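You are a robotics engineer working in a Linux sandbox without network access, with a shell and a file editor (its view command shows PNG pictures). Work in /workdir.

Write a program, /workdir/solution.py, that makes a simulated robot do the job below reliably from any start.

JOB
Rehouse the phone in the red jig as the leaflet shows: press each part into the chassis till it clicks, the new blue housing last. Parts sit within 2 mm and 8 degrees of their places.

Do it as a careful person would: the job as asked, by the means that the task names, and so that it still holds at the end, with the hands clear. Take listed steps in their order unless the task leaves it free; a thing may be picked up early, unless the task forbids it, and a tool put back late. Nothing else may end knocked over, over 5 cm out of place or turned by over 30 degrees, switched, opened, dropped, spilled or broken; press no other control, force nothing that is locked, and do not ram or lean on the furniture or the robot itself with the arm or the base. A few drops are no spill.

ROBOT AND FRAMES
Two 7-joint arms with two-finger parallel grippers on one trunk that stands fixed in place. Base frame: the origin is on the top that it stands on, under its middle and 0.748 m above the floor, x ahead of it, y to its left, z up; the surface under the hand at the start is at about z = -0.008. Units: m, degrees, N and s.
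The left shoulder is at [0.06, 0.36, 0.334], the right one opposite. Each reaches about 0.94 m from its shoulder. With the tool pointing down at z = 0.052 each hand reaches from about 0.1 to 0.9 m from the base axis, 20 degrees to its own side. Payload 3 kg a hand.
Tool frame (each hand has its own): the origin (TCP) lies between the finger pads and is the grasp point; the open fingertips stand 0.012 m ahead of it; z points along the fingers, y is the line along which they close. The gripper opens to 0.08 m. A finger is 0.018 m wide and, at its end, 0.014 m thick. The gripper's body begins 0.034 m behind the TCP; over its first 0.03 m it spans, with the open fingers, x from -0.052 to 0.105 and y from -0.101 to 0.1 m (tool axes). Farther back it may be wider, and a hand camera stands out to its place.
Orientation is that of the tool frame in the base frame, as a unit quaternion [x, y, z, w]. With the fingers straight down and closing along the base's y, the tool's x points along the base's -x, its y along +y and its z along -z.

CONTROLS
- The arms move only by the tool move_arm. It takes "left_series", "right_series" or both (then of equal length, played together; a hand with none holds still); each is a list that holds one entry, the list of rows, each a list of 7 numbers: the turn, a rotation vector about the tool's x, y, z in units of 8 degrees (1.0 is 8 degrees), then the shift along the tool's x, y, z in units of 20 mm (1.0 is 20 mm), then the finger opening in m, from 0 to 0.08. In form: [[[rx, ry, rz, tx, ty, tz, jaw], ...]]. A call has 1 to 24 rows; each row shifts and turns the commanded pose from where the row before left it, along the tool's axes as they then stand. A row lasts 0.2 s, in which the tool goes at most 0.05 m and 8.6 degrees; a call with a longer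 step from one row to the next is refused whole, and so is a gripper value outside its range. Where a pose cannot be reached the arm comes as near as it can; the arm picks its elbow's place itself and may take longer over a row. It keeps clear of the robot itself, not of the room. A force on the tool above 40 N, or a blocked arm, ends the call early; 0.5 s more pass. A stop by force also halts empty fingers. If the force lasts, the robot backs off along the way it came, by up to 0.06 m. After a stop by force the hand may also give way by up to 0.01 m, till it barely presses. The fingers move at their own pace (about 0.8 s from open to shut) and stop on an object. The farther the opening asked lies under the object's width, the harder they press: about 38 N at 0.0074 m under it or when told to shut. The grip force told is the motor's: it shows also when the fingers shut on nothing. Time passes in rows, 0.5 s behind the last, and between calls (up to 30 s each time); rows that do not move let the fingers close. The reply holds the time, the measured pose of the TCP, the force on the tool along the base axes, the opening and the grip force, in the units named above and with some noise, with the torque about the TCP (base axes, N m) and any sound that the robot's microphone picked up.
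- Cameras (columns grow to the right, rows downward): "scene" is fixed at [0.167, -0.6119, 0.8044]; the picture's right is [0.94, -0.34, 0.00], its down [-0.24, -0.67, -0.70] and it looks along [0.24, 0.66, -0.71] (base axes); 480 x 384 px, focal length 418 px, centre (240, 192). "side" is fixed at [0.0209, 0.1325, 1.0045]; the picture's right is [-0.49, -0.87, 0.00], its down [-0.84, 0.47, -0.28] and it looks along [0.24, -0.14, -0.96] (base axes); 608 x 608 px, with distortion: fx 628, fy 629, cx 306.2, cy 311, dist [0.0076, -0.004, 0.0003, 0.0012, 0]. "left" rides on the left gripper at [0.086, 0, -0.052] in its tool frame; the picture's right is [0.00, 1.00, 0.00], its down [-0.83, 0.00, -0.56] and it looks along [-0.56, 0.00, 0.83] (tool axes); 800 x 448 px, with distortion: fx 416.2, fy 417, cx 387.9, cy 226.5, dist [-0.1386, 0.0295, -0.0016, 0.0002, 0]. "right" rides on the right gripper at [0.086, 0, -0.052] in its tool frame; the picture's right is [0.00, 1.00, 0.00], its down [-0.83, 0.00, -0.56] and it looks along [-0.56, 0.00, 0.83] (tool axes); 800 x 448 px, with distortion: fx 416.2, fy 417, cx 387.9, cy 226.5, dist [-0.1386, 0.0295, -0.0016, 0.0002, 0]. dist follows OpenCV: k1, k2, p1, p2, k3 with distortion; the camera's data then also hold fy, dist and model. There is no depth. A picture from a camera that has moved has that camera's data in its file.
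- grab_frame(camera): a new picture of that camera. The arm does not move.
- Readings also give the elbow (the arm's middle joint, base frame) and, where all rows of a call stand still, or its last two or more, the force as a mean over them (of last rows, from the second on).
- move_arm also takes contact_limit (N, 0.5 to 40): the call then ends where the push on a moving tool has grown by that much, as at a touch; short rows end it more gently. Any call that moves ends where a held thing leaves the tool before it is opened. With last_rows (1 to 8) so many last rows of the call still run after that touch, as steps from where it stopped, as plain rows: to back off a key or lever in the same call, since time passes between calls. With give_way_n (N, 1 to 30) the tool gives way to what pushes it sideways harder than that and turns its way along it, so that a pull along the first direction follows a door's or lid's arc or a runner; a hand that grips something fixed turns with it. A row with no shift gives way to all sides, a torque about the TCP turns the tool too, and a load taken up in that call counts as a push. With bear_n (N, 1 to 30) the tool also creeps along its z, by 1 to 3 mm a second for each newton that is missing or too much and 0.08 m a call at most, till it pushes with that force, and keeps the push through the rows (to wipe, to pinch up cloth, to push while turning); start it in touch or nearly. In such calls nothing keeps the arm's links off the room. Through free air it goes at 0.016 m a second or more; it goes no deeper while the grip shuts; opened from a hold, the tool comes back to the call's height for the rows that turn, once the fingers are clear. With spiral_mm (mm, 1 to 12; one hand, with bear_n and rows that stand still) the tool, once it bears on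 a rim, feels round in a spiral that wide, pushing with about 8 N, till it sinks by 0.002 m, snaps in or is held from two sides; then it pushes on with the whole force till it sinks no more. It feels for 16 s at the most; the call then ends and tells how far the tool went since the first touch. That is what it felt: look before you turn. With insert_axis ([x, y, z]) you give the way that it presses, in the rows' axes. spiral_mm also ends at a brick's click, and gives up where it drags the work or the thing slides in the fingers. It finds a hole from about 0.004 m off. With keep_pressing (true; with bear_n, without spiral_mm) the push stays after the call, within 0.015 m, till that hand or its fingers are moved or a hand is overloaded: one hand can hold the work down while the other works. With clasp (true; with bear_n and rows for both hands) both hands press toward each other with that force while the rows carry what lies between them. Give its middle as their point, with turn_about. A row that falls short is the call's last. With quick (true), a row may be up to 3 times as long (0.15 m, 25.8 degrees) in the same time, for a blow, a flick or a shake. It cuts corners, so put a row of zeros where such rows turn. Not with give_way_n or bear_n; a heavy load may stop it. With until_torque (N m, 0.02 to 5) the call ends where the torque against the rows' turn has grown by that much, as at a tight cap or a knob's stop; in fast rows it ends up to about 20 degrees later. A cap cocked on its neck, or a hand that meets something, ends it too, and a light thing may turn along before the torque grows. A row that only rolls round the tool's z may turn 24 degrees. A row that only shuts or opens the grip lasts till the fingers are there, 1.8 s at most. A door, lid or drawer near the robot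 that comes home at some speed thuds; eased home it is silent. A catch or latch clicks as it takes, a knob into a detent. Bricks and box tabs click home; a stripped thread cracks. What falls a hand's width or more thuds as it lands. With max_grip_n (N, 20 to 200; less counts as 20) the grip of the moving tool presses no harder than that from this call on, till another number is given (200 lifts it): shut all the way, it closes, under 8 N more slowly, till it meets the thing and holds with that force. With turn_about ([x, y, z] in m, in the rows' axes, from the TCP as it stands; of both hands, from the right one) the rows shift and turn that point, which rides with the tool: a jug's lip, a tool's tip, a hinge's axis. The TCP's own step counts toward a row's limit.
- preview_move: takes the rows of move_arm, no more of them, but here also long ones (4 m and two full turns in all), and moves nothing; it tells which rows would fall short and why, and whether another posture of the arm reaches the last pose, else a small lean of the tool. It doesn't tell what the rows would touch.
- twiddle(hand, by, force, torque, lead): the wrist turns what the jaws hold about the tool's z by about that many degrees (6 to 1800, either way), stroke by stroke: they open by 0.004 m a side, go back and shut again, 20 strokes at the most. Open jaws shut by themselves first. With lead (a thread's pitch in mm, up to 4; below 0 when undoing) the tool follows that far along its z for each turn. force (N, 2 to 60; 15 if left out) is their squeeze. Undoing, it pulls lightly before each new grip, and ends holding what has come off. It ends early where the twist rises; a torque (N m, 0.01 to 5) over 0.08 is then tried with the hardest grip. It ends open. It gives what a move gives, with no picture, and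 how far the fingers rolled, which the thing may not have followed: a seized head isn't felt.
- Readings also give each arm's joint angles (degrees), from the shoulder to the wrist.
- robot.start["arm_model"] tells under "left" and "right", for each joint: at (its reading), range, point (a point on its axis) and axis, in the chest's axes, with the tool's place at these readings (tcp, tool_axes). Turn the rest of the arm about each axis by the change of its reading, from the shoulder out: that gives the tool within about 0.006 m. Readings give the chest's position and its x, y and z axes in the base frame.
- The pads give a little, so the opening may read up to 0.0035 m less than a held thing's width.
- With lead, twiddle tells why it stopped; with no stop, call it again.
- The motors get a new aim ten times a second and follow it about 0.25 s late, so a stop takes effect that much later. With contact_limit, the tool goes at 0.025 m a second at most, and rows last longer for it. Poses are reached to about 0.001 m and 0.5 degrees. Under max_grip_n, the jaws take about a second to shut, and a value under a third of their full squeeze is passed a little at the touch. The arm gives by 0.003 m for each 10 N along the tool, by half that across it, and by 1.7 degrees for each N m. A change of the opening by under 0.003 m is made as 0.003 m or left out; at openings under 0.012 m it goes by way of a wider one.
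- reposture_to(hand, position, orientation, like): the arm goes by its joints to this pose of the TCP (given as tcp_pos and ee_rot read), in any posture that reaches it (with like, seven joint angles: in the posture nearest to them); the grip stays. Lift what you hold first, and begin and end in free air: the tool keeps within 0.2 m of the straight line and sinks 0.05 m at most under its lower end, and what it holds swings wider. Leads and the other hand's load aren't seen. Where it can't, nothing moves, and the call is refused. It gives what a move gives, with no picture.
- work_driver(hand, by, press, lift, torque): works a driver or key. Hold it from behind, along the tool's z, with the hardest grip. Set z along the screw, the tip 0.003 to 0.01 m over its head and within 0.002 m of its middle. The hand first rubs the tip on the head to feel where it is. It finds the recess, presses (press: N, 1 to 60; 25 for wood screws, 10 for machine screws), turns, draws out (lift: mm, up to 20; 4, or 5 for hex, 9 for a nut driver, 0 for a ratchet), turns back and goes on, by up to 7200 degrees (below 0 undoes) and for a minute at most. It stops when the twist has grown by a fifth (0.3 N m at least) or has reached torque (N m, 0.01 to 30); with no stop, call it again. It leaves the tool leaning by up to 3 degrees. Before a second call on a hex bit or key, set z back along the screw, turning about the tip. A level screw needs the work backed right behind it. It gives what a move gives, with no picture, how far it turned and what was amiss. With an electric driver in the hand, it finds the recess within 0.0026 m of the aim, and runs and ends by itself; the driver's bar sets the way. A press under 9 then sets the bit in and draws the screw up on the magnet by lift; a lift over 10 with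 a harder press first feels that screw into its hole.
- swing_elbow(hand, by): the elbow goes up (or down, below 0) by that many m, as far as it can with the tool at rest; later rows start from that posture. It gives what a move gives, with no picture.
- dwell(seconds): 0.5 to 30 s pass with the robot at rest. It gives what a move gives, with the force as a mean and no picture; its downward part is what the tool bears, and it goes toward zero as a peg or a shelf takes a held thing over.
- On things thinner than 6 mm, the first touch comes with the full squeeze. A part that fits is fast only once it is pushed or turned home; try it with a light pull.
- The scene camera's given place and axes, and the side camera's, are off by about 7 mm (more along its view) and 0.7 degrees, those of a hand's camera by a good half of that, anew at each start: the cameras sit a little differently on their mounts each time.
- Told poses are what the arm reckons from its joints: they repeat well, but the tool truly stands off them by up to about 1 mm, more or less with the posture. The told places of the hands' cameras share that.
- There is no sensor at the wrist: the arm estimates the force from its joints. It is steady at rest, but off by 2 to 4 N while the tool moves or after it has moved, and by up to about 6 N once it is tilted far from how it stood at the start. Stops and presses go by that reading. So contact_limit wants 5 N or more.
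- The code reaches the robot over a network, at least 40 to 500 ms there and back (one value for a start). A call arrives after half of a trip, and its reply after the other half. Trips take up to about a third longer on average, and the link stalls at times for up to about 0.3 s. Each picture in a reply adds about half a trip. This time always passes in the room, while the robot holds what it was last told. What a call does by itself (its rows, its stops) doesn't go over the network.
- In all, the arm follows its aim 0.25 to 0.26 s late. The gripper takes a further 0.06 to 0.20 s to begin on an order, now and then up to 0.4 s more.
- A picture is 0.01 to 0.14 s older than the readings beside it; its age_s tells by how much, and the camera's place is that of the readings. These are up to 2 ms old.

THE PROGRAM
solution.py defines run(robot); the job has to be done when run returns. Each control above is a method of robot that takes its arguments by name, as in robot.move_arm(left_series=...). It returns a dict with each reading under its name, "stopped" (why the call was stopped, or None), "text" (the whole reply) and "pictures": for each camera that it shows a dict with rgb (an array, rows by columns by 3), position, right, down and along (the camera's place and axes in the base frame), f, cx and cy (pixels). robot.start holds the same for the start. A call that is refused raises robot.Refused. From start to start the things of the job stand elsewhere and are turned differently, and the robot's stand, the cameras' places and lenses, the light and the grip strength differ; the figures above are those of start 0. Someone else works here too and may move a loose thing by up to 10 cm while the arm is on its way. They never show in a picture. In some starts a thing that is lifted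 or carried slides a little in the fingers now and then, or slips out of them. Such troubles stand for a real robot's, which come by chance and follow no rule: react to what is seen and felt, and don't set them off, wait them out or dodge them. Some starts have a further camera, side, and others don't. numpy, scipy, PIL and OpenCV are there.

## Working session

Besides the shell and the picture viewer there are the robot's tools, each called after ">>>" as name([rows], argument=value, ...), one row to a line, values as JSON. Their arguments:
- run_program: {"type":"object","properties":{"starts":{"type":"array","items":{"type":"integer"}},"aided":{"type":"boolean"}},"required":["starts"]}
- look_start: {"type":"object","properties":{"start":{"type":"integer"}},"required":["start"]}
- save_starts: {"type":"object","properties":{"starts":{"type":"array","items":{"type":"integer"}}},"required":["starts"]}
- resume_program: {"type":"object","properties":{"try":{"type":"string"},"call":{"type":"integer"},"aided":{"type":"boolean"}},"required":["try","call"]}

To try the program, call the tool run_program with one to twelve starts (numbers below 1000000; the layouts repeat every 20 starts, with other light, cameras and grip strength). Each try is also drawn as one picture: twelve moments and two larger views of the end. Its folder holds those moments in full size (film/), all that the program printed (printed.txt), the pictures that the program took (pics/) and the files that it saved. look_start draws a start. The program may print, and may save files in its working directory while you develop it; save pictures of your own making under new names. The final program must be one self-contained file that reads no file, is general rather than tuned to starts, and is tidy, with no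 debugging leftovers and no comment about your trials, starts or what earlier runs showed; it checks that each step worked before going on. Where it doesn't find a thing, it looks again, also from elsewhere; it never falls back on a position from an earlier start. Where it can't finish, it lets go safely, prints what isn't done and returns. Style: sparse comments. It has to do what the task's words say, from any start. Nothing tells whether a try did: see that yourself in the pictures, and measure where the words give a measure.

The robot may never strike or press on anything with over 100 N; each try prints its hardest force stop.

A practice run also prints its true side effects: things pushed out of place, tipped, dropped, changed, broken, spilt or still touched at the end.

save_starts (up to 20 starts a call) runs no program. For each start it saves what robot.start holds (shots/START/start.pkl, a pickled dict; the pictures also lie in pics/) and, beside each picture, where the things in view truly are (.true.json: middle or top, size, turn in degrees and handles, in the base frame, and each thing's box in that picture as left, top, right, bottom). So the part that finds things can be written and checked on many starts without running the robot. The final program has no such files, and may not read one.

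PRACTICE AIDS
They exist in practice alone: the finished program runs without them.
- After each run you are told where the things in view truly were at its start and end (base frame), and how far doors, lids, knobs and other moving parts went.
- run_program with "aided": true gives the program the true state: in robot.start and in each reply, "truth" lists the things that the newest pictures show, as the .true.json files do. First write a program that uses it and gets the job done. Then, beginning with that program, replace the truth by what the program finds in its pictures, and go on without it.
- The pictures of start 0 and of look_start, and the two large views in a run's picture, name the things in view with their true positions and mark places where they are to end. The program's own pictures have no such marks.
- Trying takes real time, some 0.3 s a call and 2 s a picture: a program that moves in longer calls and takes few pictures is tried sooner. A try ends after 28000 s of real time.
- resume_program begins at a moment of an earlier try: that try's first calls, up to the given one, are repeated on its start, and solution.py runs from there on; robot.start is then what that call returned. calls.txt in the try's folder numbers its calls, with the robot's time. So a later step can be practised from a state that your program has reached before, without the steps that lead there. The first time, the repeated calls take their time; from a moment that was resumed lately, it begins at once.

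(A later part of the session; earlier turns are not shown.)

```bash
cd /workdir && cat src/e_job.py src/z_trace.py
```

```text
class Job:
    def __init__(self, robot):
        self.robot = robot
        self.arms = [Arm(robot, 'right'), Arm(robot, 'left')]
        self.arm, self.turn = None, 0
        self.chassis, self.chassis_for = None, {}
        self.places, self.done = {}, []
        self.obstacles = np.zeros((0, 3))

    def park(self, arm):
        x, y = (1, 0) if self.chassis is None else self.chassis[:2, 3] - arm.base
        angle = np.arctan2(y, x) + arm.side * np.radians(75)
        home = above(pose(*arm.base + 340 * np.array([np.cos(angle), np.sin(angle)]), 330, -90))
        arm.play(pose(z=max(340 - arm.aim[2, 3], 0)) @ arm.aim)
        arm.move(*arm.swing(home), jaw=80)

    def over_jig(self, arm, turn=0, z=110):
        return arm.eased(above(self.chassis, 0, 0, z, turn))

    def stand_by(self, turn=0):
        """Brings the hand over the jig, where it has room to turn."""
        arm = self.arm
        turns = np.linspace(self.turn, turn, int(abs(turn - self.turn) / 80) + 2) if turn != self.turn else [turn]
        arm.move(pose(z=max(50 - arm.aim[2, 3], 0)) @ arm.aim, *(self.over_jig(arm, t) for t in turns))
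        self.turn = turn

    def call(self, arm):
        """Gives the work area to one arm, or to none. Each arm has its own slightly different idea of where things are."""
        if self.arm is arm:
            return
        if self.arm:
            self.stand_by()
            self.park(self.arm)
            self.chassis_for[self.arm] = self.chassis
        self.arm, self.chassis = arm, self.chassis_for.get(arm, self.chassis)
        if arm:
            arm.move(*arm.swing(self.over_jig(arm, z=320)))
            arm.raise_elbow()
            if arm not in self.chassis_for:
                self.calibrate()

    def calibrate(self):
        """Finds the chassis, and how the camera sits on the hand."""
        arm = self.arm
        for height in 100, 150, 125:
            arm.move(arm.eased(above(self.chassis, 0, 35, height, pitch=25)), jaw=80, rest=4)
            first = arm.look()
            jig = find_jig([first])
            if jig is not None:
                arm.move(arm.eased(above(jig, 0, 25, 68)), jaw=20, rest=5)
                mount, chassis, share = locate_camera([first, arm.look()], jig)
                if share > .5:
                    arm.mount, self.chassis = mount, chassis
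                    return
        raise Trouble('the chassis is not to be seen')

    def find_chassis(self):
        cameras = self.robot.start['pictures']
        self.chassis = find_jig(map(View, cameras.values()))
        for arm in self.arms:
            self.park(arm)
        if self.chassis is None:
            self.chassis = find_jig(View(self.robot.grab_frame(camera=name)['pictures'][name]) for name in cameras)
        if self.chassis is None:
            raise Trouble('the red jig is not to be seen')
        self.arms.sort(key=lambda arm: np.linalg.norm(self.chassis[:2, 3] - arm.base))
        self.call(self.arms[0])

    def survey(self):
        """Finds the parts on the mats, and what stands up around them."""
        arm, mats = self.arm, []
        _, _, z, yaw = numbers(self.chassis)[:4]
        arm.play(self.over_jig(arm, z=250), jaw=80)
        for side in -1, 1:
            views = []
            for x in 130, 200:
                arm.move(arm.eased(above(self.chassis, side * x, 30, 290, pitch=28)), rest=3)
                views.append(arm.look())
            points = relief(*views)
            for mat, width, length in patches(views[1], 'teal', z + PEDESTAL):
                if width > 100:
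                    points = points[np.any(abs(apply(inv(mat), points)[:, :2]) > (width / 2, length / 2), 1)]
                    mats += [(view, pose(*mat[:3, 3], yaw + wrap(numbers(mat)[3] - yaw, 90))) for view in views]
            self.obstacles = np.vstack([self.obstacles, points[(points[:, 2] > z + 35) & (points[:, 2] < z + 180)]])
        arm.move(self.over_jig(arm, z=280))

        def best(name):
            found = [spot(view, name, mat, 110, 10, self.places) for view, mat in mats]
            return max(found, key=lambda f: f[0], default=(0, self.chassis))

        large = [name for name in PARTS if LOOKS[name][0][5] > 20]
        for name in large + sorted(PARTS.keys() - large, key=lambda name: -best(name)[0]):
            score, self.places[name] = best(name)
            trace('  spot', name, round(score, 2), numbers(self.places[name])[:4])  #D

    def search(self, name, enough):
        """Looks for a part round its last known place, then all round the jig."""
        self.call(self.arm or self.arms[0])
        arm, level = self.arm, self.chassis[2, 3] + PEDESTAL
        near_x, near_y, _ = apply(inv(self.chassis), self.places[name][:3, 3])
        lookouts = [(near_x, near_y, 120), (near_x, near_y, 200), *product((-200, 0, 200), (-90, 0), [200])]
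        best, yaw = 0, numbers(self.places[name])[3]
        self.stand_by()
        for x, y, z in lookouts:
            lookout = arm.eased(above(self.chassis, x, min(y, 0) + 25, z, pitch=20))
            if best < enough and self.crowding(lookout) < 1 and arm.reaches(lookout):
                arm.move(lookout, jaw=80, rest=3)
                view = arm.look()
                others = {other: T for other, T in self.places.items() if spot(view, other, T, 6, 4, {})[0] > .5}
                middle = pose(*apply(self.chassis, (x, y, 0))[:2], level, yaw)
                grounds = COLOURS['teal'], COLOURS['red'], np.median(view.image, (0, 1))
                score, found = spot(view, name, middle, z, 45 if name == 'camera' else 85, others, grounds)
                trace('  search', (round(x), round(y), z), round(score, 2), numbers(found)[:4])  #D
                if score > best:
                    best, self.places[name] = score, found

    def crowding(self, hand):
        """How far the things around reach into the room that the gripper, its camera and the wrist need."""
        x, y, z = apply(inv(hand), self.obstacles).T
        depth = np.max([np.min([x - back, front - x, side - abs(y), -start - z], 0)
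                        for back, front, side, start in ((-30, 30, 108, 28), (0, 110, 60, 28), (-58, 58, 58, 80))], 0)
        return np.sort(np.r_[np.zeros(30), depth[depth > 0]])[-30:].mean()

    def options(self, name, tried):
        """The ways to take a part from its place to its seat: (cost, arm, grip)."""
        part = PARTS[name]
        ends = self.places[name], self.chassis @ pose(*part.seat)
        askew = numbers(inv(ends[1]) @ ends[0])[3]
        arms = [arm for arm in self.arms if np.linalg.norm(arm.outward(self.over_jig(arm))) < 700]
        for turn, pitch, slide, skew in product(part.jaws, (0, -10, -18, 12, 24, 36), {0, part.slide}, {0, part.skew, -part.skew}):
            height, width = part.jaws[turn]
            hand = above(pose(y=slide), *part.grip, height - (abs(pitch) / 4 if skew else 0), turn + skew, pitch)
            grip = Grip(hand, turn + skew, skew, width, width + abs(skew) * .55)
            hands = [T @ grip.hand for T in ends]
            cost = sum(map(self.crowding, hands)) + abs(turn) / 60 + abs(turn + askew) / 80 + abs(pitch) / 8
            cost += (slide > 0) + (turn % 90 > 0) + abs(skew) / 3
            cost += sum(max(2 - np.linalg.norm(stride(old.hand, grip.hand)[0]) / 45, 0) for old in tried)
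            for arm in arms:
                near, far = sorted(np.linalg.norm(arm.outward(hand)) for hand in hands)
                if near > 230 and far < 760:
                    yield cost + max(330 - near, 0) / 15 + .5 * (arm is not self.arm), arm, grip

    def choose(self, name, tried):
        """Calls the arm for the best grip that is in reach."""
        if self.arm:
            self.stand_by()
            self.arm.raise_elbow()
        failed = []  #D
        for cost, arm, grip in sorted(self.options(name, tried), key=lambda option: option[0]):
            way = []
            if arm is not self.arm:
                self.call(None)
                way = arm.swing(self.over_jig(arm, z=320))
            start, end = self.places[name] @ grip.hand, self.chassis @ pose(*PARTS[name].seat) @ grip.hand
            way += [self.over_jig(arm, turn) for turn in (grip.turn / 2, grip.turn)]
            if arm.reaches(*way, start @ HIGH_VIEW, start @ LOW_VIEW, start, end):
                trace('  choose', arm.name, grip.turn, 'pitch %.0f y %.0f' % (np.degrees(np.arcsin(grip.hand[2, 0])), grip.hand[1, 3]), round(cost, 1), 'crowd', round(self.crowding(start), 1), round(self.crowding(end), 1), 'after', len(failed), failed[:1])  #D
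                self.call(arm)
                return grip
            failed.append('%s%d/%.0f/%.0f=%s' % (arm.name[0], grip.turn, np.degrees(np.arcsin(grip.hand[2, 0])), grip.hand[1, 3], arm.why))  #D
        trace('  noreach', len(failed), *failed[:70])  #D
        raise Lost('it is out of reach')

    def sight(self, name, grip):
        """Measures a lying part from high and from low, and leaves the hand over it."""
        arm, place = self.arm, self.places[name]
        self.follow(name)
        self.stand_by(grip.turn)
        arm.move(place @ grip.hand @ HIGH_VIEW, jaw=grip.span + 16, rest=3)
        high = arm.look()
        ground = np.median(high.plan(place, np.add(LOOKS[name][0][4:6], 5), 1)[0], (0, 1))
        score, found = spot(high, name, place, 25, 15, {}, [COLOURS['teal'], ground])
        old = place  #D
        fits = [locate([high], EDGES[name], guess, [1, 1, .01, 4], (6, 4, 2.5, 1.5)) for guess in (found, place)]
        place, share = max(fits, key=lambda f: f[1][0])
        trace('  view', round(score, 2), numbers(inv(old) @ place)[:4], share)  #D
        if max(score, share[0]) < .35:
            raise Lost('it is not where it was')
        self.places[name] = place
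        arm.move(place @ grip.hand @ LOW_VIEW, rest=3)
        self.places[name], share = locate_lying([high, arm.look()], name, place, self.chassis[2, 3] + PEDESTAL)
        trace('  sight', numbers(self.places[name])[:4], share, 'z over jig %.2f' % (self.places[name][2, 3] - self.chassis[2, 3]))  #D
        if share < np.clip(1 - score, .3, .6):
            raise Lost('it is not where it was')

    def pick(self, name, grip):
        """Grips a part. Returns its pose in the tool's frame."""
        arm, hand = self.arm, self.places[name] @ grip.hand
        arm.move(pose(z=7) @ hand, jaw=max(grip.span + 4, 13))
        arm.grip(arm.jaw)
        if not arm.play(hand, step=2):
            raise Trouble('the fingers did not get down to it')
        arm.settle(hand, [.7, .7, .25, 1])
        before = arm.at
        arm.grip(grip.width - 8)
        trace('  grip gap %.1f' % arm.gap, arm.force, stride(hand, arm.at)[1])  #D
        if not grip.width - 3 < arm.gap < grip.span + 2:
            raise Trouble('the fingers missed it')
        return inv(between(before, arm.at, .5)) @ self.places[name]

    def swivel(self, name, grip):
        """Turns a part that can only be pinched askew where it lies."""
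        held = self.pick(name, grip)
        held, _ = locate_held(self.arm.look(), name, held, grip.skew)
        self.places[name] = self.places[name] @ pose(yaw=grip.skew)
        self.arm.play(pose(z=.5) @ self.places[name] @ inv(held), step=2)
        self.let_go()

    def carry(self, name, grip, held):
        """Takes a held part low over its seat, so that it cannot fall far. Returns its pose in the tool's frame."""
        arm, start = self.arm, self.arm.at
        hover = self.chassis @ pose(*PARTS[name].seat[:2], 15) @ inv(held)
        lifted = pose(z=max(hover[2, 3] - start[2, 3], 8)) @ start
        try:
            arm.move(pose(z=3) @ start, lifted, step=6, rest=1)
            arm.move(hover, step=20, rest=3)
        except Trouble:
            if arm.gap > grip.width - 4:
                arm.play(lifted, pose(z=1) @ start, step=10)
            raise
        finally:
            self.places[name] = pose(*(arm.at @ held)[:2, 3], self.chassis[2, 3] + PEDESTAL, numbers(arm.at @ held)[3])
        if arm.gap < grip.width - 4:
            raise Trouble('it slipped')
        found, share = locate_held(arm.look(), name, held)
        return found if share > .4 else held

    def lay(self, name, held):
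        """Lowers a held part into its pocket, which guides it the last of the way, and lets go."""
        arm = self.arm
        self.places[name] = self.chassis @ pose(*PARTS[name].seat)
        seat = self.places[name] @ inv(held)
        arm.move(pose(z=6) @ seat, step=5, rest=1)
        arm.settle(pose(z=6) @ seat, [.4, .4, .6, np.degrees(.8 / max(LOOKS[name][0][4:6]))])
        arm.play(pose(z=seat[2, 3] + 2.2 - arm.at[2, 3]) @ arm.aim, step=1.5)
        trace('  down', numbers(inv(self.places[name]) @ arm.at @ held), arm.force)  #D
        self.let_go()

    def let_go(self):
        if self.arm:
            self.arm.grip(max(self.arm.gap + 5, 13))
            self.arm.play(pose(z=14) @ self.arm.aim, step=7)

    def follow(self, name):
        """Looks at a part's seat and follows the chassis, which has some play in the jig."""
        arm = self.arm
        if self.turn:
            self.stand_by()
        arm.move(arm.eased(above(self.chassis, 0, 5 + max(PARTS[name].seat[1], 0) * .8, 60)), jaw=40, rest=3)
        view = arm.look()
        found, share = locate([view], phone_edges(self.done), self.chassis, [.5, .5, .02, .3], (5, 3, 2, 1.5))
        trace('  chassis', numbers(inv(self.chassis) @ found)[:4], share)  #D
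        if share[0] > .5:
            self.chassis = found
        return view

    def inspect(self, name, proud=1.1):
        """Checks that a part lies in its pocket."""
        view = self.follow(name)
        seat = self.chassis @ pose(*PARTS[name].seat) @ pose(z=proud)
        found, share = locate([view], EDGES[name], seat, [1, 1, 1e-4, 3], (6, 4, 2.5, 1.5))
        x, y, _, yaw = numbers(inv(seat) @ found)[:4]
        trace('  inspect', numbers(inv(seat) @ found)[:4], share)  #D
        if share[0] < .4 or np.hypot(x, y) > 1.6 or abs(yaw) > 7:
            raise Trouble('it does not lie in its pocket')

    def press(self, name):
        """Presses harder and harder till it clicks, then home. The shut fingers lean a little: flat on flat they judder."""
        arm, part, before = self.arm, PARTS[name], self.arm.clicks
        points = [above(self.chassis @ pose(*part.seat), *part.press, pitch=pitch) for pitch in (-5, 5, 15, 25, 35)]
        point = next((T for T in points if np.linalg.norm(arm.outward(T)) > 290 and arm.reaches(T)), points[-1])
        arm.move(pose(z=18) @ point, pose(z=5) @ point, jaw=0)
        arm.grip(0)
        free = arm.play(pose(z=-.5) @ point, step=1.2)
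        log = [(arm.at[2, 3] - point[2, 3], arm.force[2])]  #D
        for _ in range(20):
            clicked = arm.clicks > before
            if arm.force[2] > (22 if clicked else 33) or arm.at[2, 3] < point[2, 3] - 2 or clicked and not free:
                break
            free = arm.play(pose(z=-1.8 if arm.force[2] < 22 else -1) @ arm.aim, step=1)
            log.append((arm.at[2, 3] - point[2, 3], arm.force[2]))  #D
            if clicked and arm.force[2] > 12:
                break
        trace('  press', ' '.join('/'.join('%.1f' % v for v in l) for l in log), arm.clicks - before)  #D
        arm.play(pose(z=3) @ point, step=3)
        arm.move(pose(z=15) @ point, step=8)

    def seat(self, name, grip):
        held = self.carry(name, grip, self.pick(name, grip))
        before = self.arm.clicks
        self.lay(name, held)
        for _ in range(3):
            self.inspect(name)
            self.press(name)
            if self.arm.clicks > before:
                return
        raise Trouble('it did not click')

    def install(self, name):
        tried, reason, enough = [], None, .6
        for _ in range(7):
            try:
                if isinstance(reason, Lost):
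                    self.search(name, enough)
                    enough += .15
                grip = self.choose(name, tried)
                self.sight(name, grip)
                if grip.skew:
                    self.swivel(name, grip)
                    reason = 'there is no room to grip it'
                    continue
                tried.append(grip)
                self.seat(name, grip)
                del self.places[name]
                self.done.append(name)
                return
            except Trouble as trouble:
                reason = trouble
                trace('TROUBLE', trouble, self.arm and self.arm.reply['clock']); self.arm and self.arm.look()  #D
                self.let_go()
        raise Trouble(f'{name}: {reason}')

    def work(self):
        self.find_chassis()
        self.survey()
        for name in PARTS:
            trace('==', name, self.arm.reply['clock'])  #D
            self.install(name)
            for other in reversed(self.done):
                if sum(arm.clicks for arm in self.arms) < len(self.done):
                    trace('TROUBLE loose')  #D
                    self.press(other)
        self.inspect('housing', 0)


def run(robot):
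    job = Job(robot)
    try:
        job.work()
        print('The phone is rehoused.')
    except (Trouble, robot.Refused) as trouble:
        print(f'Stopped ({trouble}). Not in place:', ', '.join(name for name in PARTS if name not in job.done))
    finally:  #D
        trace_end()  #D
    with suppress(Trouble, robot.Refused):
        job.let_go()
        job.call(None)


import pickle, sys
np.set_printoptions(precision=2, suppress=True, linewidth=200)
LOG, LINES, CALLS = [], [], [0]
def trace(*a): LINES.append(' '.join(map(str, a)))
def trace_reply(arm, r):
    CALLS[0] += 1
    x = [l for l in r['text'].split('\n') if not l.startswith(('clock', 'left_', 'right_', 'chest', 'left joints', 'right joints', 'head pan', 'stops so far'))]
    if x and r['clock'] > 0: trace('   >>', r['clock'], x, arm.force)
def trace_view(arm, view, picture):
    LOG.append(dict(tag=sys._getframe(2).f_code.co_name, name=sys._getframe(2).f_locals.get('name'), arm=arm.name, pic=picture, hand=view.hand, gap=view.gap, mount=arm.mount, chassis=getattr(sys._getframe(2).f_locals.get('self'), 'chassis', None), t=arm.reply['clock']))
def trace_end():
    for l in LOG: l['pic'] = dict(l['pic'], rgb=cv2.imencode('.jpg', l['pic']['rgb'], [cv2.IMWRITE_JPEG_QUALITY, 97, cv2.IMWRITE_JPEG_SAMPLING_FACTOR, cv2.IMWRITE_JPEG_SAMPLING_FACTOR_444])[1])
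    pickle.dump(LOG, open('log.pkl', 'wb')); open('trace.txt', 'w').write('\n'.join(LINES) + '\n')
def trace_why(t, n):
    m = re.search(r'short: row ([\d, ]+) \(row \d+: (.*?); short by ([\d.]+) m and ([\d.]+)', t)
    if not m: return t[:100]
    why = 'B' if 'body' in m[2] else 'O' if 'other arm' in m[2] else 'j' + ''.join(re.findall(r'\d', m[2].split('(')[0])) if 'joint' in m[2] else 'S' if 'itself' in m[2] else m[2]
    return '%s%s:%d%s' % (''.join('eglhtuvwxyz'[min(n - int(r), 10)] for r in m[1].split(',')), why, float(m[3]) * 1000, '' if 'another posture' in t else '!')
```

```bash
cd /workdir && ./build.sh && cat dev/drop.py dev/drops.py dev/u.py dev/sum.py dev/t.sh dev/ed.py dev/exp.py dev/stat.py; ls runs | tail -20; nproc
```

```text
941 solution.py

_carry, _dropped = Job.carry, set()
def carry(self, name, grip, held):
    if name in _dropped: return _carry(self, name, grip, held)
    _dropped.add(name); arm, start = self.arm, self.arm.at
    hover = self.chassis @ pose(*PARTS[name].seat[:2], 15) @ inv(held)
    lifted = pose(z=max(hover[2, 3] - start[2, 3], 8)) @ start
    arm.move(pose(z=3) @ start, lifted, step=6, rest=1)
    arm.move(between(lifted, hover, np.random.default_rng(int(arm.reply['clock'] * 10)).uniform(.1, 1)), step=20, rest=0)
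    arm.grip(arm.gap + 8)
    self.places[name] = pose(*(arm.at @ held)[:2, 3], self.chassis[2, 3] + PEDESTAL, numbers(arm.at @ held)[3])
    raise Trouble('test drop')
Job.carry = carry
_install = Job.install
def install(self, name):
    try: _install(self, name)
    except Trouble as t: trace('TROUBLE GAVE UP', t); self.call(self.arm or self.arms[0])
Job.install = install
from u import *
def cases(pat):
    for f in sorted(glob.glob(f'/workdir/runs/{pat}')):
        r=f.split('/')[-1]; L=load(r); seen=set()
        for i,l in enumerate(L):
            if l['tag']=='install' and l['name'] not in seen:
                seen.add(l['name']); S=[m for m in L[i+1:i+4] if m['tag']=='sight']
                yield r,l['name'],l,S
if __name__=='__main__':
    ims=[]
    for r,n,l,S in cases(sys.argv[1]):
        v=view(S[0] if S else l); im=np.ascontiguousarray(v.image[::-1,::-1][150:350,292:532]).astype(np.uint8)
        cv2.putText(im,r[-2:]+n[:6],(2,14),0,.5,(255,255,0),1); ims.append(im)
    save('../v/a.png',grid(ims,7))
import sys,pickle,glob,time
exec(''.join(open(f).read() for f in sorted(glob.glob('/workdir/src/[a-c]_*.py'))))
np.set_printoptions(precision=2,suppress=True,linewidth=190)
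KEY={'blue logic board':'logic board','green socket board':'socket board','square camera':'camera','gold earpiece':'earpiece','white headphone jack':'jack','round vibration motor':'motor','long loudspeaker':'loudspeaker','orange link strip':'link strip','black board shield':'shield','small phone battery':'battery','new blue housing':'housing'}
def save(n,im): cv2.imwrite(n,cv2.cvtColor(np.ascontiguousarray(np.clip(im,0,255)).astype(np.uint8),cv2.COLOR_RGB2BGR))
def grid(ims,n):
    h=max(i.shape[0] for i in ims); w=max(i.shape[1] for i in ims)
    ims=[np.pad(i,((0,h-i.shape[0]),(0,w-i.shape[1]),(0,0))) for i in ims]; ims+=[ims[0]*0]*(-len(ims)%n)
    return np.vstack([np.hstack(ims[i:i+n]) for i in range(0,len(ims),n)])
def overlay(v,items,centre=None,w=800,h=448,k=2):
    c=np.array([399.5,223.5]) if centre is None else np.round(centre)+.5
    im=cv2.resize(cv2.getRectSubPix(v.image.astype(np.uint8),(w,h),tuple(map(float,c))),None,fx=k,fy=k,interpolation=cv2.INTER_CUBIC)
    for E,T,*hid in items:
        P,uv,n,tr=v.edges(E,T,1.5,*hid); u=v.pixels(apply(T,P)); ok=(abs(((u-uv)*n).sum(1))<.9)&(tr>.3)
        for q,o in zip(u,ok):
            q=((q-c+[w/2,h/2])*k-.5)*16
            cv2.circle(im,(int(q[0]),int(q[1])),14,(0,255,0) if o else (255,0,255),-1,cv2.LINE_AA,4)
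    return im[::-1,::-1]
def load(run):
    L=pickle.load(open(sorted(glob.glob(f'/workdir/runs/{run}/log.pkl'))[-1],'rb'))
    for l in L:
        l['pic']['rgb']=cv2.imdecode(l['pic']['rgb'],1)
    return L
def view(l): return View(l['pic'],l['mount'],l['hand'],l['gap'])
# usage: sum.py N|name..: short account of the last N runs
import sys,os,re
a=sys.argv[1:]; runs=sorted(os.listdir('runs'))
runs=runs[-int(a[0]):] if a[0].isdigit() else a
for r in runs:
    pr=open(f'runs/{r}/printed.txt').read().strip().splitlines()
    print('#',r,pr[-1][:100] if pr else '')
    if not os.path.exists(f'runs/{r}/trace.txt'): continue
    T=re.sub(' +',' ',open(f'runs/{r}/trace.txt').read()).replace('[ ','[').replace(' ]',']')
    for b in T.split('\n== '):
        ls=b.split('\n'); odd=[l for l in ls[1:] if re.search('TROUBLE|search|left the tool|blocked|thud|pop|limit at [5-9]',l)]
        odd=[re.sub(r'\(the readings.*|; the commanded.*|TROUBLE |stopped in row \d+ \(\w+ hand\): |the force on the tool passed its ','',l.strip())[:70] for l in odd[:6]]
        odd+=[re.sub(r"choose | \[.*",'',l) for l in ls if 'choose' in l and not re.search(' 0 pitch',l)][:1]
        if odd: print('  ',ls[0][:22],'|',' | '.join(odd))
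#!/bin/bash
# usage: t.sh run part [n]
awk -v p="== $2" 'index($0,p)==1{f=1;print;next} /^== /{f=0} f' /workdir/runs/$1/trace.txt | tr -s ' ' | sed 's/(the readings.*//; s/; the commanded.*//' | cut -c1-${4:-170} | head -${3:-40}
def sub(f, *pairs):
    p='/workdir/src/'+f; s=open(p).read()
    for a,b in zip(pairs[::2],pairs[1::2]):
        assert s.count(a)==1,(s.count(a),a)
        s=s.replace(a,b)
    open(p,'w').write(s)
def fn(f, name, text):
    import re
    p='/workdir/src/'+f; s=open(p).read()
    m=re.search(r'^( *)def %s\(.*?\n(?=\n+ {0,4}(?:def |class )(?<!        def )|\n\n\S|\Z)'%name,s,re.S|re.M) 
    if m[1]=='': m=re.search(r'^def %s\(.*?\n(?=\n\n\S|\Z)'%name,s,re.S|re.M)
    open(p,'w').write(s[:m.start()]+text.lstrip('\n')+s[m.end():])
# usage: exp.py run time body.py : builds solution.py that resumes with the logged calibration
from u import *
L=load(sys.argv[1]); t=float(sys.argv[2]); M={l['arm']:l['mount'] for l in L if l['t']<=t}
TM={l['arm']:numbers(inv(l['hand'])@View(l['pic']).told) for l in L}
ch=([l for l in L if l['t']>t+.2]+L[-1:])[0]['chassis']
s=''.join(open(f).read() for f in sorted(glob.glob('src/*.py')))
s+=f'''

def run(robot):
    robot.start.setdefault('arm_model', dict(left=dict(point=[[.06,.36]]), right=dict(point=[[.06,-.36]])))
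    job = Job(robot); job.chassis = np.array({ch.tolist()})
    for a in job.arms:
        a.mount = np.array({ {k:v.tolist() for k,v in M.items()} }[a.name]); a.told_mounts = [{ {k:v.tolist() for k,v in TM.items()} }[a.name]] * 9; a.jaw = min(a.gap, 80)
    try: body(job, *job.arms)
    finally: trace_end()
'''+open(sys.argv[3]).read()
open('solution.py','w').write(s)
import sys,glob,re,collections,numpy as np
np.set_printoptions(precision=2,suppress=True,linewidth=200)
D=collections.defaultdict(lambda:collections.defaultdict(list))
for f in sorted(sum([glob.glob(f'/workdir/runs/{a}*/trace.txt') for a in sys.argv[1:]],[])):
    for b in open(f).read().split('\n== ')[1:]:
        ls=b.split('\n'); n=re.sub(r' [\d.]+$','',ls[0])
        for l in ls[1:]:
            w=l.split()
            if w and w[0] in('view','sight','grip','held','down','inspect','chassis','press'): D[n][w[0]].append([float(x) for x in re.findall(r'-?\d+\.?\d*',l)])
if __name__=='__main__':
  for n,d in D.items():
    A={k:np.array(v) for k,v in d.items() if k!='press'}; r=lambda a:'%.2f..%.2f'%(a.min(),a.max())
    print(n[:7],'score',A['view'][:,0].min(),'share',A['view'][:,5].min(),round(A['sight'][:,4].min(),2),'gap',r(A['grip'][:,0]),'held',abs(A['held'][:,:4]).max(0),A['held'][:,4].min(),'insp',abs(A['inspect'][:,[0,1,3]]).max(0),A['inspect'][:,4].min(),'F',max(p[-2] for p in d['press']))
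026_start24
027_start27
027_start44
028_start27
029_start34
029_start39
029_start64
030_start34
031_start34
032_start40
032_start41
032_start42
032_start43
032_start45
032_start46
032_start48
032_start49
033_start41
033_start45
033_start48
2
```

View /workdir/start0/pics/000_side.png

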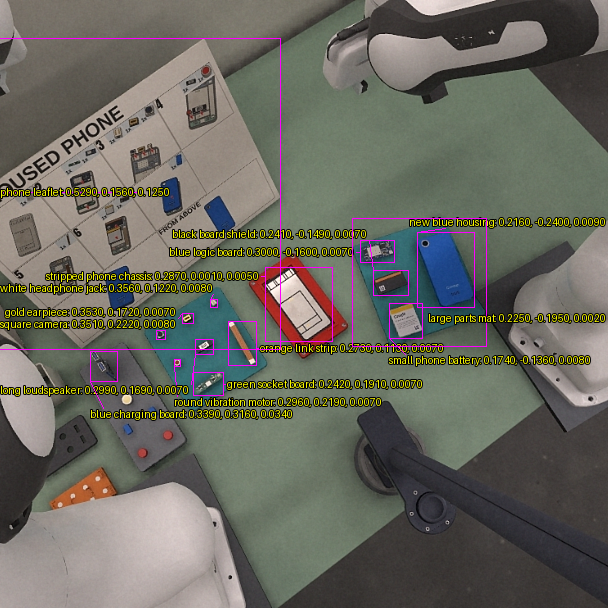

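>>> run_program(starts=[50,51,52,53,54,55,56,57,58,84])

```text
start 50: the program ran to its end; ended at 514 s after 432 calls; force stops 4, the hardest at 40 N; side effects: none; picture: runs/034_start50/film.png
truly, at the start (base frame, m): blue logic board middle [0.328, -0.146, 0.011], turned -66.0 degrees; green socket board middle [0.27, 0.142, 0.011], turned -89.0 degrees; square camera middle [0.38, 0.164, 0.013], turned -91.0 degrees; gold earpiece middle [0.379, 0.114, 0.012], turned -93.0 degrees; white headphone jack middle [0.378, 0.064, 0.012], turned -88.0 degrees; round vibration motor middle [0.325, 0.166, 0.011], turned -90.0 degrees; long loudspeaker middle [0.324, 0.116, 0.012], turned -92.0 degrees; orange link strip middle [0.295, 0.062, 0.011], turned -94.0 degrees; black board shield middle [0.274, -0.173, 0.012], turned -61.0 degrees; small phone battery middle [0.213, -0.204, 0.012], turned -63.0 degrees; new blue housing middle [0.309, -0.261, 0.014], turned -65.0 degrees; phone leaflet middle [0.567, 0.064, 0.129], turned -89.0 degrees; blue charging board middle [0.361, 0.284, 0.039], turned -85.0 degrees; large parts mat middle [0.289, -0.22, 0.007], turned -63.0 degrees; white sleeve middle [0.381, 0.422, 0.026], turned -85.0 degrees; silver torch lens middle [0.303, 0.28, 0.014], turned -85.0 degrees
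truly, at the end (base frame, m): blue logic board middle [0.337, -0.028, 0.011], turned -85.0 degrees; green socket board middle [0.254, -0.036, 0.011], turned -85.0 degrees; square camera middle [0.356, -0.01, 0.012], turned -85.0 degrees; gold earpiece middle [0.357, -0.027, 0.011], turned -85.0 degrees; white headphone jack middle [0.359, -0.044, 0.011], turned -85.0 degrees; round vibration motor middle [0.265, -0.014, 0.011], turned -76.0 degrees; long loudspeaker middle [0.267, -0.035, 0.011], turned -84.0 degrees; orange link strip middle [0.293, -0.053, 0.011], turned -85.0 degrees; black board shield middle [0.337, -0.028, 0.012], turned -85.0 degrees; small phone battery middle [0.297, -0.026, 0.012], turned -85.0 degrees; new blue housing middle [0.306, -0.031, 0.013], turned -85.0 degrees; white sleeve middle [0.381, 0.422, 0.026], turned -85.0 degrees; power bank leaflet middle [0.533, 0.607, 0.129], turned -85.0 degrees; blue charging board middle [0.361, 0.284, 0.039], turned -85.0 degrees; black top panel middle [0.291, 0.414, 0.001], turned -85.0 degrees; silver torch lens middle [0.303, 0.28, 0.014], turned -85.0 degrees
The phone is rehoused.

start 51: the program ran to its end; ended at 546 s after 430 calls; force stops 5, the hardest at 62 N; side effects: none; picture: runs/034_start51/film.png
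truly, at the start (base frame, m): blue logic board middle [0.301, -0.125, 0.01], turned -87.0 degrees; green socket board middle [0.259, 0.15, 0.01], turned -77.0 degrees; square camera middle [0.362, 0.195, 0.011], turned -79.0 degrees; gold earpiece middle [0.372, 0.145, 0.01], turned -81.0 degrees; white headphone jack middle [0.381, 0.096, 0.011], turned -76.0 degrees; round vibration motor middle [0.308, 0.184, 0.01], turned -78.0 degrees; long loudspeaker middle [0.318, 0.135, 0.01], turned -80.0 degrees; orange link strip middle [0.3, 0.077, 0.01], turned -82.0 degrees; black board shield middle [0.242, -0.132, 0.01], turned -82.0 degrees; small phone battery middle [0.173, -0.139, 0.011], turned -84.0 degrees; new blue housing middle [0.244, -0.226, 0.012], turned -86.0 degrees; phone leaflet middle [0.567, -0.123, 0.128], turned -80.0 degrees; blue charging board middle [0.354, 0.296, 0.037], turned -85.0 degrees; white sleeve middle [0.373, 0.434, 0.025], turned -85.0 degrees; silver torch lens middle [0.296, 0.292, 0.013], turned -85.0 degrees; power bank leaflet middle [0.526, 0.619, 0.128], turned -85.0 degrees
truly, at the end (base frame, m): blue logic board middle [0.33, -0.017, 0.009], turned -85.0 degrees; green socket board middle [0.247, -0.024, 0.01], turned -85.0 degrees; square camera middle [0.348, 0.002, 0.011], turned -84.0 degrees; gold earpiece middle [0.35, -0.015, 0.01], turned -85.0 degrees; white headphone jack middle [0.352, -0.032, 0.01], turned -85.0 degrees; round vibration motor middle [0.257, -0.002, 0.01], turned -85.0 degrees; long loudspeaker middle [0.259, -0.023, 0.01], turned -85.0 degrees; orange link strip middle [0.286, -0.042, 0.009], turned -85.0 degrees; black board shield middle [0.33, -0.017, 0.011], turned -85.0 degrees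; small phone battery middle [0.29, -0.014, 0.01], turned -85.0 degrees; new blue housing middle [0.299, -0.019, 0.012], turned -85.0 degrees; white sleeve middle [0.373, 0.434, 0.025], turned -85.0 degrees; power bank leaflet middle [0.526, 0.619, 0.128], turned -85.0 degrees; blue charging board middle [0.354, 0.296, 0.037], turned -85.0 degrees; black top panel middle [0.283, 0.425, -0.001], turned -85.0 degrees; power bank base middle [0.268, 0.596, 0.022], turned -85.0 degrees
The phone is rehoused.

start 52: the program ran to its end; ended at 475 s after 409 calls; force stops 5, the hardest at 46 N; side effects: none; picture: runs/034_start52/film.png
truly, at the start (base frame, m): blue logic board middle [0.33, -0.162, 0.007], turned -95.0 degrees; green socket board middle [0.188, 0.153, 0.007], turned -79.0 degrees; square camera middle [0.293, 0.195, 0.008], turned -81.0 degrees; gold earpiece middle [0.301, 0.145, 0.007], turned -83.0 degrees; white headphone jack middle [0.309, 0.096, 0.007], turned -78.0 degrees; round vibration motor middle [0.239, 0.186, 0.007], turned -80.0 degrees; long loudspeaker middle [0.247, 0.137, 0.007], turned -82.0 degrees; orange link strip middle [0.228, 0.079, 0.007], turned -84.0 degrees; black board shield middle [0.27, -0.16, 0.007], turned -90.0 degrees; small phone battery middle [0.201, -0.158, 0.007], turned -92.0 degrees; new blue housing middle [0.259, -0.254, 0.009], turned -94.0 degrees; phone leaflet middle [0.504, -0.017, 0.124], turned -86.0 degrees; large parts mat middle [0.261, -0.208, 0.002], turned -92.0 degrees; blue charging board middle [0.348, 0.297, 0.034], turned -86.0 degrees; stripped phone chassis middle [0.285, -0.016, 0.004], turned -86.0 degrees
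truly, at the end (base frame, m): blue logic board middle [0.315, -0.014, 0.006], turned -86.0 degrees; green socket board middle [0.232, -0.019, 0.006], turned -86.0 degrees; square camera middle [0.334, 0.005, 0.008], turned -86.0 degrees; gold earpiece middle [0.336, -0.012, 0.006], turned -86.0 degrees; white headphone jack middle [0.337, -0.029, 0.007], turned -86.0 degrees; round vibration motor middle [0.243, 0.002, 0.006], turned -85.0 degrees; long loudspeaker middle [0.245, -0.019, 0.007], turned -86.0 degrees; orange link strip middle [0.271, -0.038, 0.006], turned -86.0 degrees; black board shield middle [0.315, -0.014, 0.008], turned -86.0 degrees; small phone battery middle [0.275, -0.011, 0.007], turned -86.0 degrees; new blue housing middle [0.285, -0.016, 0.008], turned -86.0 degrees; white sleeve middle [0.371, 0.435, 0.022], turned -86.0 degrees; blue charging board middle [0.348, 0.297, 0.034], turned -86.0 degrees; power bank leaflet middle [0.528, 0.616, 0.124], turned -86.0 degrees; black top panel middle [0.281, 0.429, -0.004], turned -86.0 degrees; power bank base middle [0.27, 0.6, 0.019], turned -86.0 degrees
The phone is rehoused.

start 53: the program ran to its end; ended at 556 s after 499 calls; force stops 4, the hardest at 56 N; side effects: none; picture: runs/034_start53/film.png
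truly, at the start (base frame, m): blue logic board middle [0.259, -0.123, 0.014], turned -93.0 degrees; green socket board middle [0.136, 0.206, 0.014], turned -77.0 degrees; square camera middle [0.24, 0.252, 0.015], turned -79.0 degrees; gold earpiece middle [0.249, 0.202, 0.014], turned -81.0 degrees; white headphone jack middle [0.259, 0.153, 0.014], turned -76.0 degrees; round vibration motor middle [0.186, 0.241, 0.014], turned -78.0 degrees; long loudspeaker middle [0.195, 0.192, 0.014], turned -80.0 degrees; orange link strip middle [0.178, 0.134, 0.014], turned -82.0 degrees; black board shield middle [0.199, -0.123, 0.014], turned -88.0 degrees; small phone battery middle [0.13, -0.123, 0.014], turned -90.0 degrees; new blue housing middle [0.191, -0.217, 0.016], turned -92.0 degrees; phone leaflet middle [0.549, 0.041, 0.131], turned -85.0 degrees; blue charging board middle [0.371, 0.345, 0.041], turned -92.0 degrees; white sleeve middle [0.407, 0.48, 0.029], turned -92.0 degrees; silver torch lens middle [0.313, 0.348, 0.016], turned -92.0 degrees; peg holder middle [0.303, 0.349, 0.007], turned -92.0 degrees
truly, at the end (base frame, m): blue logic board middle [0.31, 0.038, 0.013], turned -92.0 degrees; green socket board middle [0.227, 0.04, 0.013], turned -92.0 degrees; square camera middle [0.331, 0.054, 0.015], turned -92.0 degrees; gold earpiece middle [0.33, 0.037, 0.013], turned -91.0 degrees; white headphone jack middle [0.33, 0.02, 0.014], turned -91.0 degrees; round vibration motor middle [0.24, 0.061, 0.013], turned -91.0 degrees; long loudspeaker middle [0.24, 0.04, 0.014], turned -92.0 degrees; orange link strip middle [0.264, 0.018, 0.013], turned -91.0 degrees; black board shield middle [0.31, 0.038, 0.015], turned -92.0 degrees; small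 phone battery middle [0.271, 0.045, 0.014], turned -92.0 degrees; new blue housing middle [0.28, 0.039, 0.015], turned -92.0 degrees; white sleeve middle [0.407, 0.48, 0.029], turned -92.0 degrees; blue charging board middle [0.371, 0.345, 0.041], turned -92.0 degrees; black top panel middle [0.317, 0.482, 0.003], turned -92.0 degrees; silver torch lens middle [0.313, 0.348, 0.016], turned -92.0 degrees; blue port bung middle [0.274, 0.372, 0.016], turned -92.0 degrees
The phone is rehoused.

start 54: the program ran to its end; ended at 681 s after 516 calls; force stops 6, the hardest at 40 N; side effects: none; picture: runs/034_start54/film.png
truly, at the start (base frame, m): blue logic board middle [0.265, -0.194, 0.005], turned -128.0 degrees; green socket board middle [0.183, 0.176, 0.005], turned -98.0 degrees; square camera middle [0.295, 0.182, 0.007], turned -100.0 degrees; gold earpiece middle [0.287, 0.133, 0.005], turned -102.0 degrees; white headphone jack middle [0.278, 0.083, 0.006], turned -97.0 degrees; round vibration motor middle [0.241, 0.191, 0.005], turned -99.0 degrees; long loudspeaker middle [0.233, 0.142, 0.006], turned -101.0 degrees; orange link strip middle [0.196, 0.094, 0.005], turned -103.0 degrees; black board shield middle [0.216, -0.159, 0.006], turned -123.0 degrees; small phone battery middle [0.159, -0.12, 0.006], turned -125.0 degrees; new blue housing middle [0.155, -0.232, 0.007], turned -127.0 degrees; phone leaflet middle [0.505, -0.035, 0.123], turned -108.0 degrees; blue charging board middle [0.384, 0.275, 0.032], turned -96.0 degrees; white sleeve middle [0.43, 0.407, 0.02], turned -96.0 degrees
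truly, at the end (base frame, m): blue logic board middle [0.298, -0.026, 0.005], turned -96.0 degrees; green socket board middle [0.216, -0.017, 0.005], turned -96.0 degrees; square camera middle [0.321, -0.011, 0.006], turned -96.0 degrees; gold earpiece middle [0.319, -0.028, 0.005], turned -96.0 degrees; white headphone jack middle [0.317, -0.045, 0.005], turned -96.0 degrees; round vibration motor middle [0.231, 0.002, 0.005], turned -96.0 degrees; long loudspeaker middle [0.228, -0.019, 0.005], turned -96.0 degrees; orange link strip middle [0.251, -0.042, 0.005], turned -96.0 degrees; black board shield middle [0.298, -0.026, 0.006], turned -96.0 degrees; small phone battery middle [0.26, -0.016, 0.005], turned -96.0 degrees; new blue housing middle [0.268, -0.023, 0.007], turned -96.0 degrees; white sleeve middle [0.43, 0.407, 0.02], turned -96.0 degrees; blue charging board middle [0.384, 0.275, 0.032], turned -96.0 degrees; black top panel middle [0.341, 0.416, -0.005], turned -96.0 degrees; power bank base middle [0.359, 0.586, 0.017], turned -96.0 degrees; power bank leaflet middle [0.617, 0.559, 0.123], turned -96.0 degrees
The phone is rehoused.

start 55: the program ran to its end; ended at 610 s after 434 calls; force stops 2, the hardest at 40 N; side effects: none; picture: runs/034_start55/film.png
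truly, at the start (base frame, m): blue logic board middle [0.372, -0.201, 0.012], turned -116.0 degrees; green socket board middle [0.194, 0.17, 0.012], turned -88.0 degrees; square camera middle [0.304, 0.194, 0.014], turned -90.0 degrees; gold earpiece middle [0.304, 0.144, 0.012], turned -92.0 degrees; white headphone jack middle [0.303, 0.094, 0.013], turned -87.0 degrees; round vibration motor middle [0.249, 0.195, 0.012], turned -89.0 degrees; long loudspeaker middle [0.249, 0.145, 0.013], turned -91.0 degrees; orange link strip middle [0.22, 0.091, 0.012], turned -93.0 degrees; black board shield middle [0.316, -0.178, 0.013], turned -111.0 degrees; small phone battery middle [0.253, -0.151, 0.013], turned -113.0 degrees; new blue housing middle [0.273, -0.262, 0.014], turned -115.0 degrees; phone leaflet middle [0.599, 0.062, 0.13], turned -80.0 degrees; large parts mat middle [0.291, -0.219, 0.007], turned -113.0 degrees; blue charging board middle [0.375, 0.309, 0.039], turned -86.0 degrees; silver torch lens middle [0.317, 0.306, 0.015], turned -86.0 degrees; stripped phone chassis middle [0.314, -0.005, 0.01], turned -86.0 degrees
truly, at the end (base frame, m): blue logic board middle [0.344, -0.003, 0.012], turned -86.0 degrees; green socket board middle [0.261, -0.009, 0.012], turned -86.0 degrees; square camera middle [0.363, 0.015, 0.013], turned -86.0 degrees; gold earpiece middle [0.364, -0.002, 0.012], turned -85.0 degrees; white headphone jack middle [0.365, -0.018, 0.012], turned -86.0 degrees; round vibration motor middle [0.272, 0.013, 0.012], turned -85.0 degrees; long loudspeaker middle [0.273, -0.008, 0.012], turned -86.0 degrees; orange link strip middle [0.3, -0.027, 0.012], turned -86.0 degrees; black board shield middle [0.344, -0.003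, 0.013], turned -86.0 degrees; small phone battery middle [0.304, 0.0, 0.012], turned -86.0 degrees; new blue housing middle [0.313, -0.005, 0.014], turned -86.0 degrees; white sleeve middle [0.397, 0.446, 0.027], turned -86.0 degrees; blue charging board middle [0.375, 0.309, 0.039], turned -86.0 degrees; power bank leaflet middle [0.554, 0.628, 0.13], turned -86.0 degrees; black top panel middle [0.308, 0.44, 0.002], turned -86.0 degrees; power bank base middle [0.296, 0.61, 0.024], turned -86.0 degrees
The phone is rehoused.

start 56: the program ran to its end; ended at 550 s after 450 calls; force stops 3, the hardest at 59 N; side effects: none; picture: runs/034_start56/film.png
truly, at the start (base frame, m): blue logic board middle [0.287, -0.15, 0.008], turned -81.0 degrees; green socket board middle [0.236, 0.18, 0.008], turned -84.0 degrees; square camera middle [0.344, 0.213, 0.009], turned -86.0 degrees; gold earpiece middle [0.348, 0.163, 0.008], turned -88.0 degrees; white headphone jack middle [0.352, 0.114, 0.009], turned -83.0 degrees; round vibration motor middle [0.289, 0.209, 0.008], turned -85.0 degrees; long loudspeaker middle [0.293, 0.159, 0.008], turned -87.0 degrees; orange link strip middle [0.269, 0.103, 0.008], turned -89.0 degrees; black board shield middle [0.229, -0.163, 0.008], turned -76.0 degrees; small phone battery middle [0.161, -0.178, 0.009], turned -78.0 degrees; new blue housing middle [0.241, -0.257, 0.01], turned -80.0 degrees; phone leaflet middle [0.572, -0.072, 0.126], turned -94.0 degrees; blue charging board middle [0.375, 0.316, 0.035], turned -90.0 degrees; small parts mat middle [0.293, 0.159, -0.001], turned -86.0 degrees; silver torch lens middle [0.317, 0.317, 0.011], turned -90.0 degrees; large parts mat middle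 [0.231, -0.212, 0.003], turned -78.0 degrees
truly, at the end (base frame, m): blue logic board middle [0.325, 0.007, 0.007], turned -90.0 degrees; green socket board middle [0.242, 0.006, 0.008], turned -89.0 degrees; square camera middle [0.346, 0.024, 0.009], turned -90.0 degrees; gold earpiece middle [0.346, 0.007, 0.008], turned -90.0 degrees; white headphone jack middle [0.346, -0.01, 0.008], turned -90.0 degrees; round vibration motor middle [0.255, 0.027, 0.008], turned -88.0 degrees; long loudspeaker middle [0.255, 0.006, 0.008], turned -89.0 degrees; orange link strip middle [0.28, -0.015, 0.007], turned -89.0 degrees; black board shield middle [0.325, 0.007, 0.009], turned -90.0 degrees; small phone battery middle [0.286, 0.012, 0.008], turned -89.0 degrees; new blue housing middle [0.295, 0.007, 0.01], turned -90.0 degrees; white sleeve middle [0.406, 0.452, 0.023], turned -90.0 degrees; blue charging board middle [0.375, 0.316, 0.035], turned -90.0 degrees; black top panel middle [0.316, 0.451, -0.003], turned -90.0 degrees; power bank leaflet middle [0.573, 0.624, 0.126], turned -90.0 degrees; power bank base middle [0.315, 0.622, 0.02], turned -90.0 degrees
The phone is rehoused.

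start 57: the program ran to its end; ended at 505 s after 456 calls; force stops 1, the hardest at 41 N; side effects: none; picture: runs/034_start57/film.png
truly, at the start (base frame, m): blue logic board middle [0.357, -0.126, 0.008], turned -93.0 degrees; green socket board middle [0.275, 0.215, 0.008], turned -100.0 degrees; square camera middle [0.388, 0.216, 0.01], turned -102.0 degrees; gold earpiece middle [0.378, 0.167, 0.008], turned -104.0 degrees; white headphone jack middle [0.367, 0.119, 0.009], turned -99.0 degrees; round vibration motor middle [0.334, 0.228, 0.008], turned -101.0 degrees; long loudspeaker middle [0.324, 0.179, 0.009], turned -103.0 degrees; orange link strip middle [0.285, 0.132, 0.008], turned -105.0 degrees; black board shield middle [0.297, -0.125, 0.008], turned -88.0 degrees; small phone battery middle [0.228, -0.124, 0.009], turned -90.0 degrees; new blue housing middle [0.288, -0.219, 0.01], turned -92.0 degrees; phone leaflet middle [0.526, 0.001, 0.126], turned -91.0 degrees; blue charging board middle [0.423, 0.331, 0.035], turned -94.0 degrees; large parts mat middle [0.289, -0.173, 0.003], turned -90.0 degrees; stripped phone chassis middle [0.317, 0.03, 0.006], turned -94.0 degrees; silver torch lens middle [0.365, 0.337, 0.011], turned -94.0 degrees
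truly, at the end (base frame, m): blue logic board middle [0.348, 0.027, 0.008], turned -94.0 degrees; green socket board middle [0.265, 0.033, 0.008], turned -94.0 degrees; square camera middle [0.369, 0.043, 0.009], turned -94.0 degrees; gold earpiece middle [0.368, 0.026, 0.008], turned -94.0 degrees; white headphone jack middle [0.367, 0.009, 0.008], turned -94.0 degrees; round vibration motor middle [0.279, 0.053, 0.008], turned -92.0 degrees; long loudspeaker middle [0.277, 0.032, 0.008], turned -94.0 degrees; orange link strip middle [0.301, 0.01, 0.008], turned -94.0 degrees; black board shield middle [0.348, 0.027, 0.009], turned -94.0 degrees; small phone battery middle [0.309, 0.036, 0.008], turned -95.0 degrees; new blue housing middle [0.317, 0.029, 0.01], turned -94.0 degrees; white sleeve middle [0.465, 0.464, 0.023], turned -94.0 degrees; blue charging board middle [0.423, 0.331, 0.035], turned -94.0 degrees; blue port bung middle [0.327, 0.363, 0.011], turned -94.0 degrees; red button middle [0.283, 0.366, 0.011], turned -94.0 degrees; silver torch lens middle [0.365, 0.337, 0.011], turned -94.0 degrees
The phone is rehoused.

start 58: the program ran to its end; ended at 514 s after 458 calls; force stops 6, the hardest at 54 N; side effects: none; picture: runs/034_start58/film.png
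truly, at the start (base frame, m): blue logic board middle [0.296, -0.175, 0.009], turned -106.0 degrees; green socket board middle [0.211, 0.154, 0.009], turned -103.0 degrees; square camera middle [0.324, 0.15, 0.011], turned -105.0 degrees; gold earpiece middle [0.312, 0.102, 0.01], turned -107.0 degrees; white headphone jack middle [0.299, 0.054, 0.01], turned -102.0 degrees; round vibration motor middle [0.271, 0.164, 0.009], turned -104.0 degrees; long loudspeaker middle [0.258, 0.116, 0.01], turned -106.0 degrees; orange link strip middle [0.218, 0.071, 0.009], turned -108.0 degrees; black board shield middle [0.238, -0.161, 0.01], turned -101.0 degrees; small phone battery middle [0.171, -0.145, 0.01], turned -103.0 degrees; new blue housing middle [0.208, -0.251, 0.012], turned -105.0 degrees; phone leaflet middle [0.57, -0.129, 0.127], turned -79.0 degrees; blue charging board middle [0.382, 0.268, 0.037], turned -90.0 degrees; white sleeve middle [0.413, 0.404, 0.024], turned -90.0 degrees; silver torch lens middle [0.324, 0.27, 0.012], turned -90.0 degrees; large parts mat middle [0.219, -0.206, 0.005], turned -103.0 degrees
truly, at the end (base frame, m): blue logic board middle [0.331, -0.04, 0.009], turned -90.0 degrees; green socket board middle [0.248, -0.04, 0.009], turned -90.0 degrees; square camera middle [0.351, -0.023, 0.01], turned -90.0 degrees; gold earpiece middle [0.351, -0.04, 0.009], turned -90.0 degrees; white headphone jack middle [0.351, -0.057, 0.009], turned -90.0 degrees; long loudspeaker middle [0.26, -0.041, 0.009], turned -90.0 degrees; orange link strip middle [0.285, -0.061, 0.009], turned -90.0 degrees; black board shield middle [0.331, -0.04, 0.01], turned -89.0 degrees; small phone battery middle [0.291, -0.035, 0.01], turned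 -90.0 degrees; new blue housing middle [0.3, -0.04, 0.011], turned -90.0 degrees; white sleeve middle [0.413, 0.404, 0.024], turned -90.0 degrees; power bank leaflet middle [0.581, 0.576, 0.127], turned -90.0 degrees; blue charging board middle [0.382, 0.268, 0.037], turned -90.0 degrees; black top panel middle [0.323, 0.404, -0.001], turned -90.0 degrees; power bank base middle [0.323, 0.575, 0.021], turned -90.0 degrees; orange cell spacer middle [0.237, 0.403, 0.001], turned -90.0 degrees
The phone is rehoused.

start 84: the program ran to its end; ended at 566 s after 525 calls; force stops 4, the hardest at 47 N; side effects: none; picture: runs/034_start84/film.png
truly, at the start (base frame, m): blue logic board middle [0.212, -0.148, 0.01], turned -101.0 degrees; green socket board middle [0.065, 0.215, 0.01], turned -101.0 degrees; square camera middle [0.178, 0.215, 0.012], turned -103.0 degrees; gold earpiece middle [0.167, 0.166, 0.01], turned -105.0 degrees; white headphone jack middle [0.156, 0.117, 0.011], turned -100.0 degrees; round vibration motor middle [0.124, 0.227, 0.01], turned -102.0 degrees; long loudspeaker middle [0.113, 0.178, 0.011], turned -104.0 degrees; orange link strip middle [0.074, 0.132, 0.01], turned -106.0 degrees; black board shield middle [0.153, -0.14, 0.011], turned -96.0 degrees; small phone battery middle [0.084, -0.13, 0.011], turned -98.0 degrees; new blue housing middle [0.132, -0.232, 0.012], turned -100.0 degrees; phone leaflet middle [0.509, -0.019, 0.128], turned -86.0 degrees; blue charging board middle [0.317, 0.323, 0.037], turned -92.0 degrees; white sleeve middle [0.355, 0.457, 0.025], turned -92.0 degrees; stripped phone chassis middle [0.222, 0.018, 0.008], turned -92.0 degrees; silver torch lens middle [0.259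, 0.327, 0.013], turned -92.0 degrees
truly, at the end (base frame, m): blue logic board middle [0.253, 0.017, 0.01], turned -92.0 degrees; green socket board middle [0.17, 0.021, 0.01], turned -92.0 degrees; square camera middle [0.274, 0.034, 0.011], turned -92.0 degrees; gold earpiece middle [0.273, 0.017, 0.01], turned -92.0 degrees; white headphone jack middle [0.272, 0.0, 0.01], turned -92.0 degrees; round vibration motor middle [0.183, 0.041, 0.01], turned -95.0 degrees; long loudspeaker middle [0.182, 0.02, 0.01], turned -92.0 degrees; orange link strip middle [0.206, -0.002, 0.01], turned -92.0 degrees; black board shield middle [0.253, 0.017, 0.011], turned -93.0 degrees; small phone battery middle [0.213, 0.025, 0.01], turned -92.0 degrees; new blue housing middle [0.222, 0.019, 0.012], turned -92.0 degrees; blue charging board middle [0.317, 0.323, 0.037], turned -92.0 degrees; white sleeve middle [0.355, 0.457, 0.025], turned -92.0 degrees; power bank leaflet middle [0.53, 0.622, 0.128], turned -92.0 degrees; black top panel middle [0.265, 0.461, 0.0], turned -92.0 degrees; silver torch lens middle [0.259, 0.327, 0.013], turned -92.0 degrees
The phone is rehoused.
```

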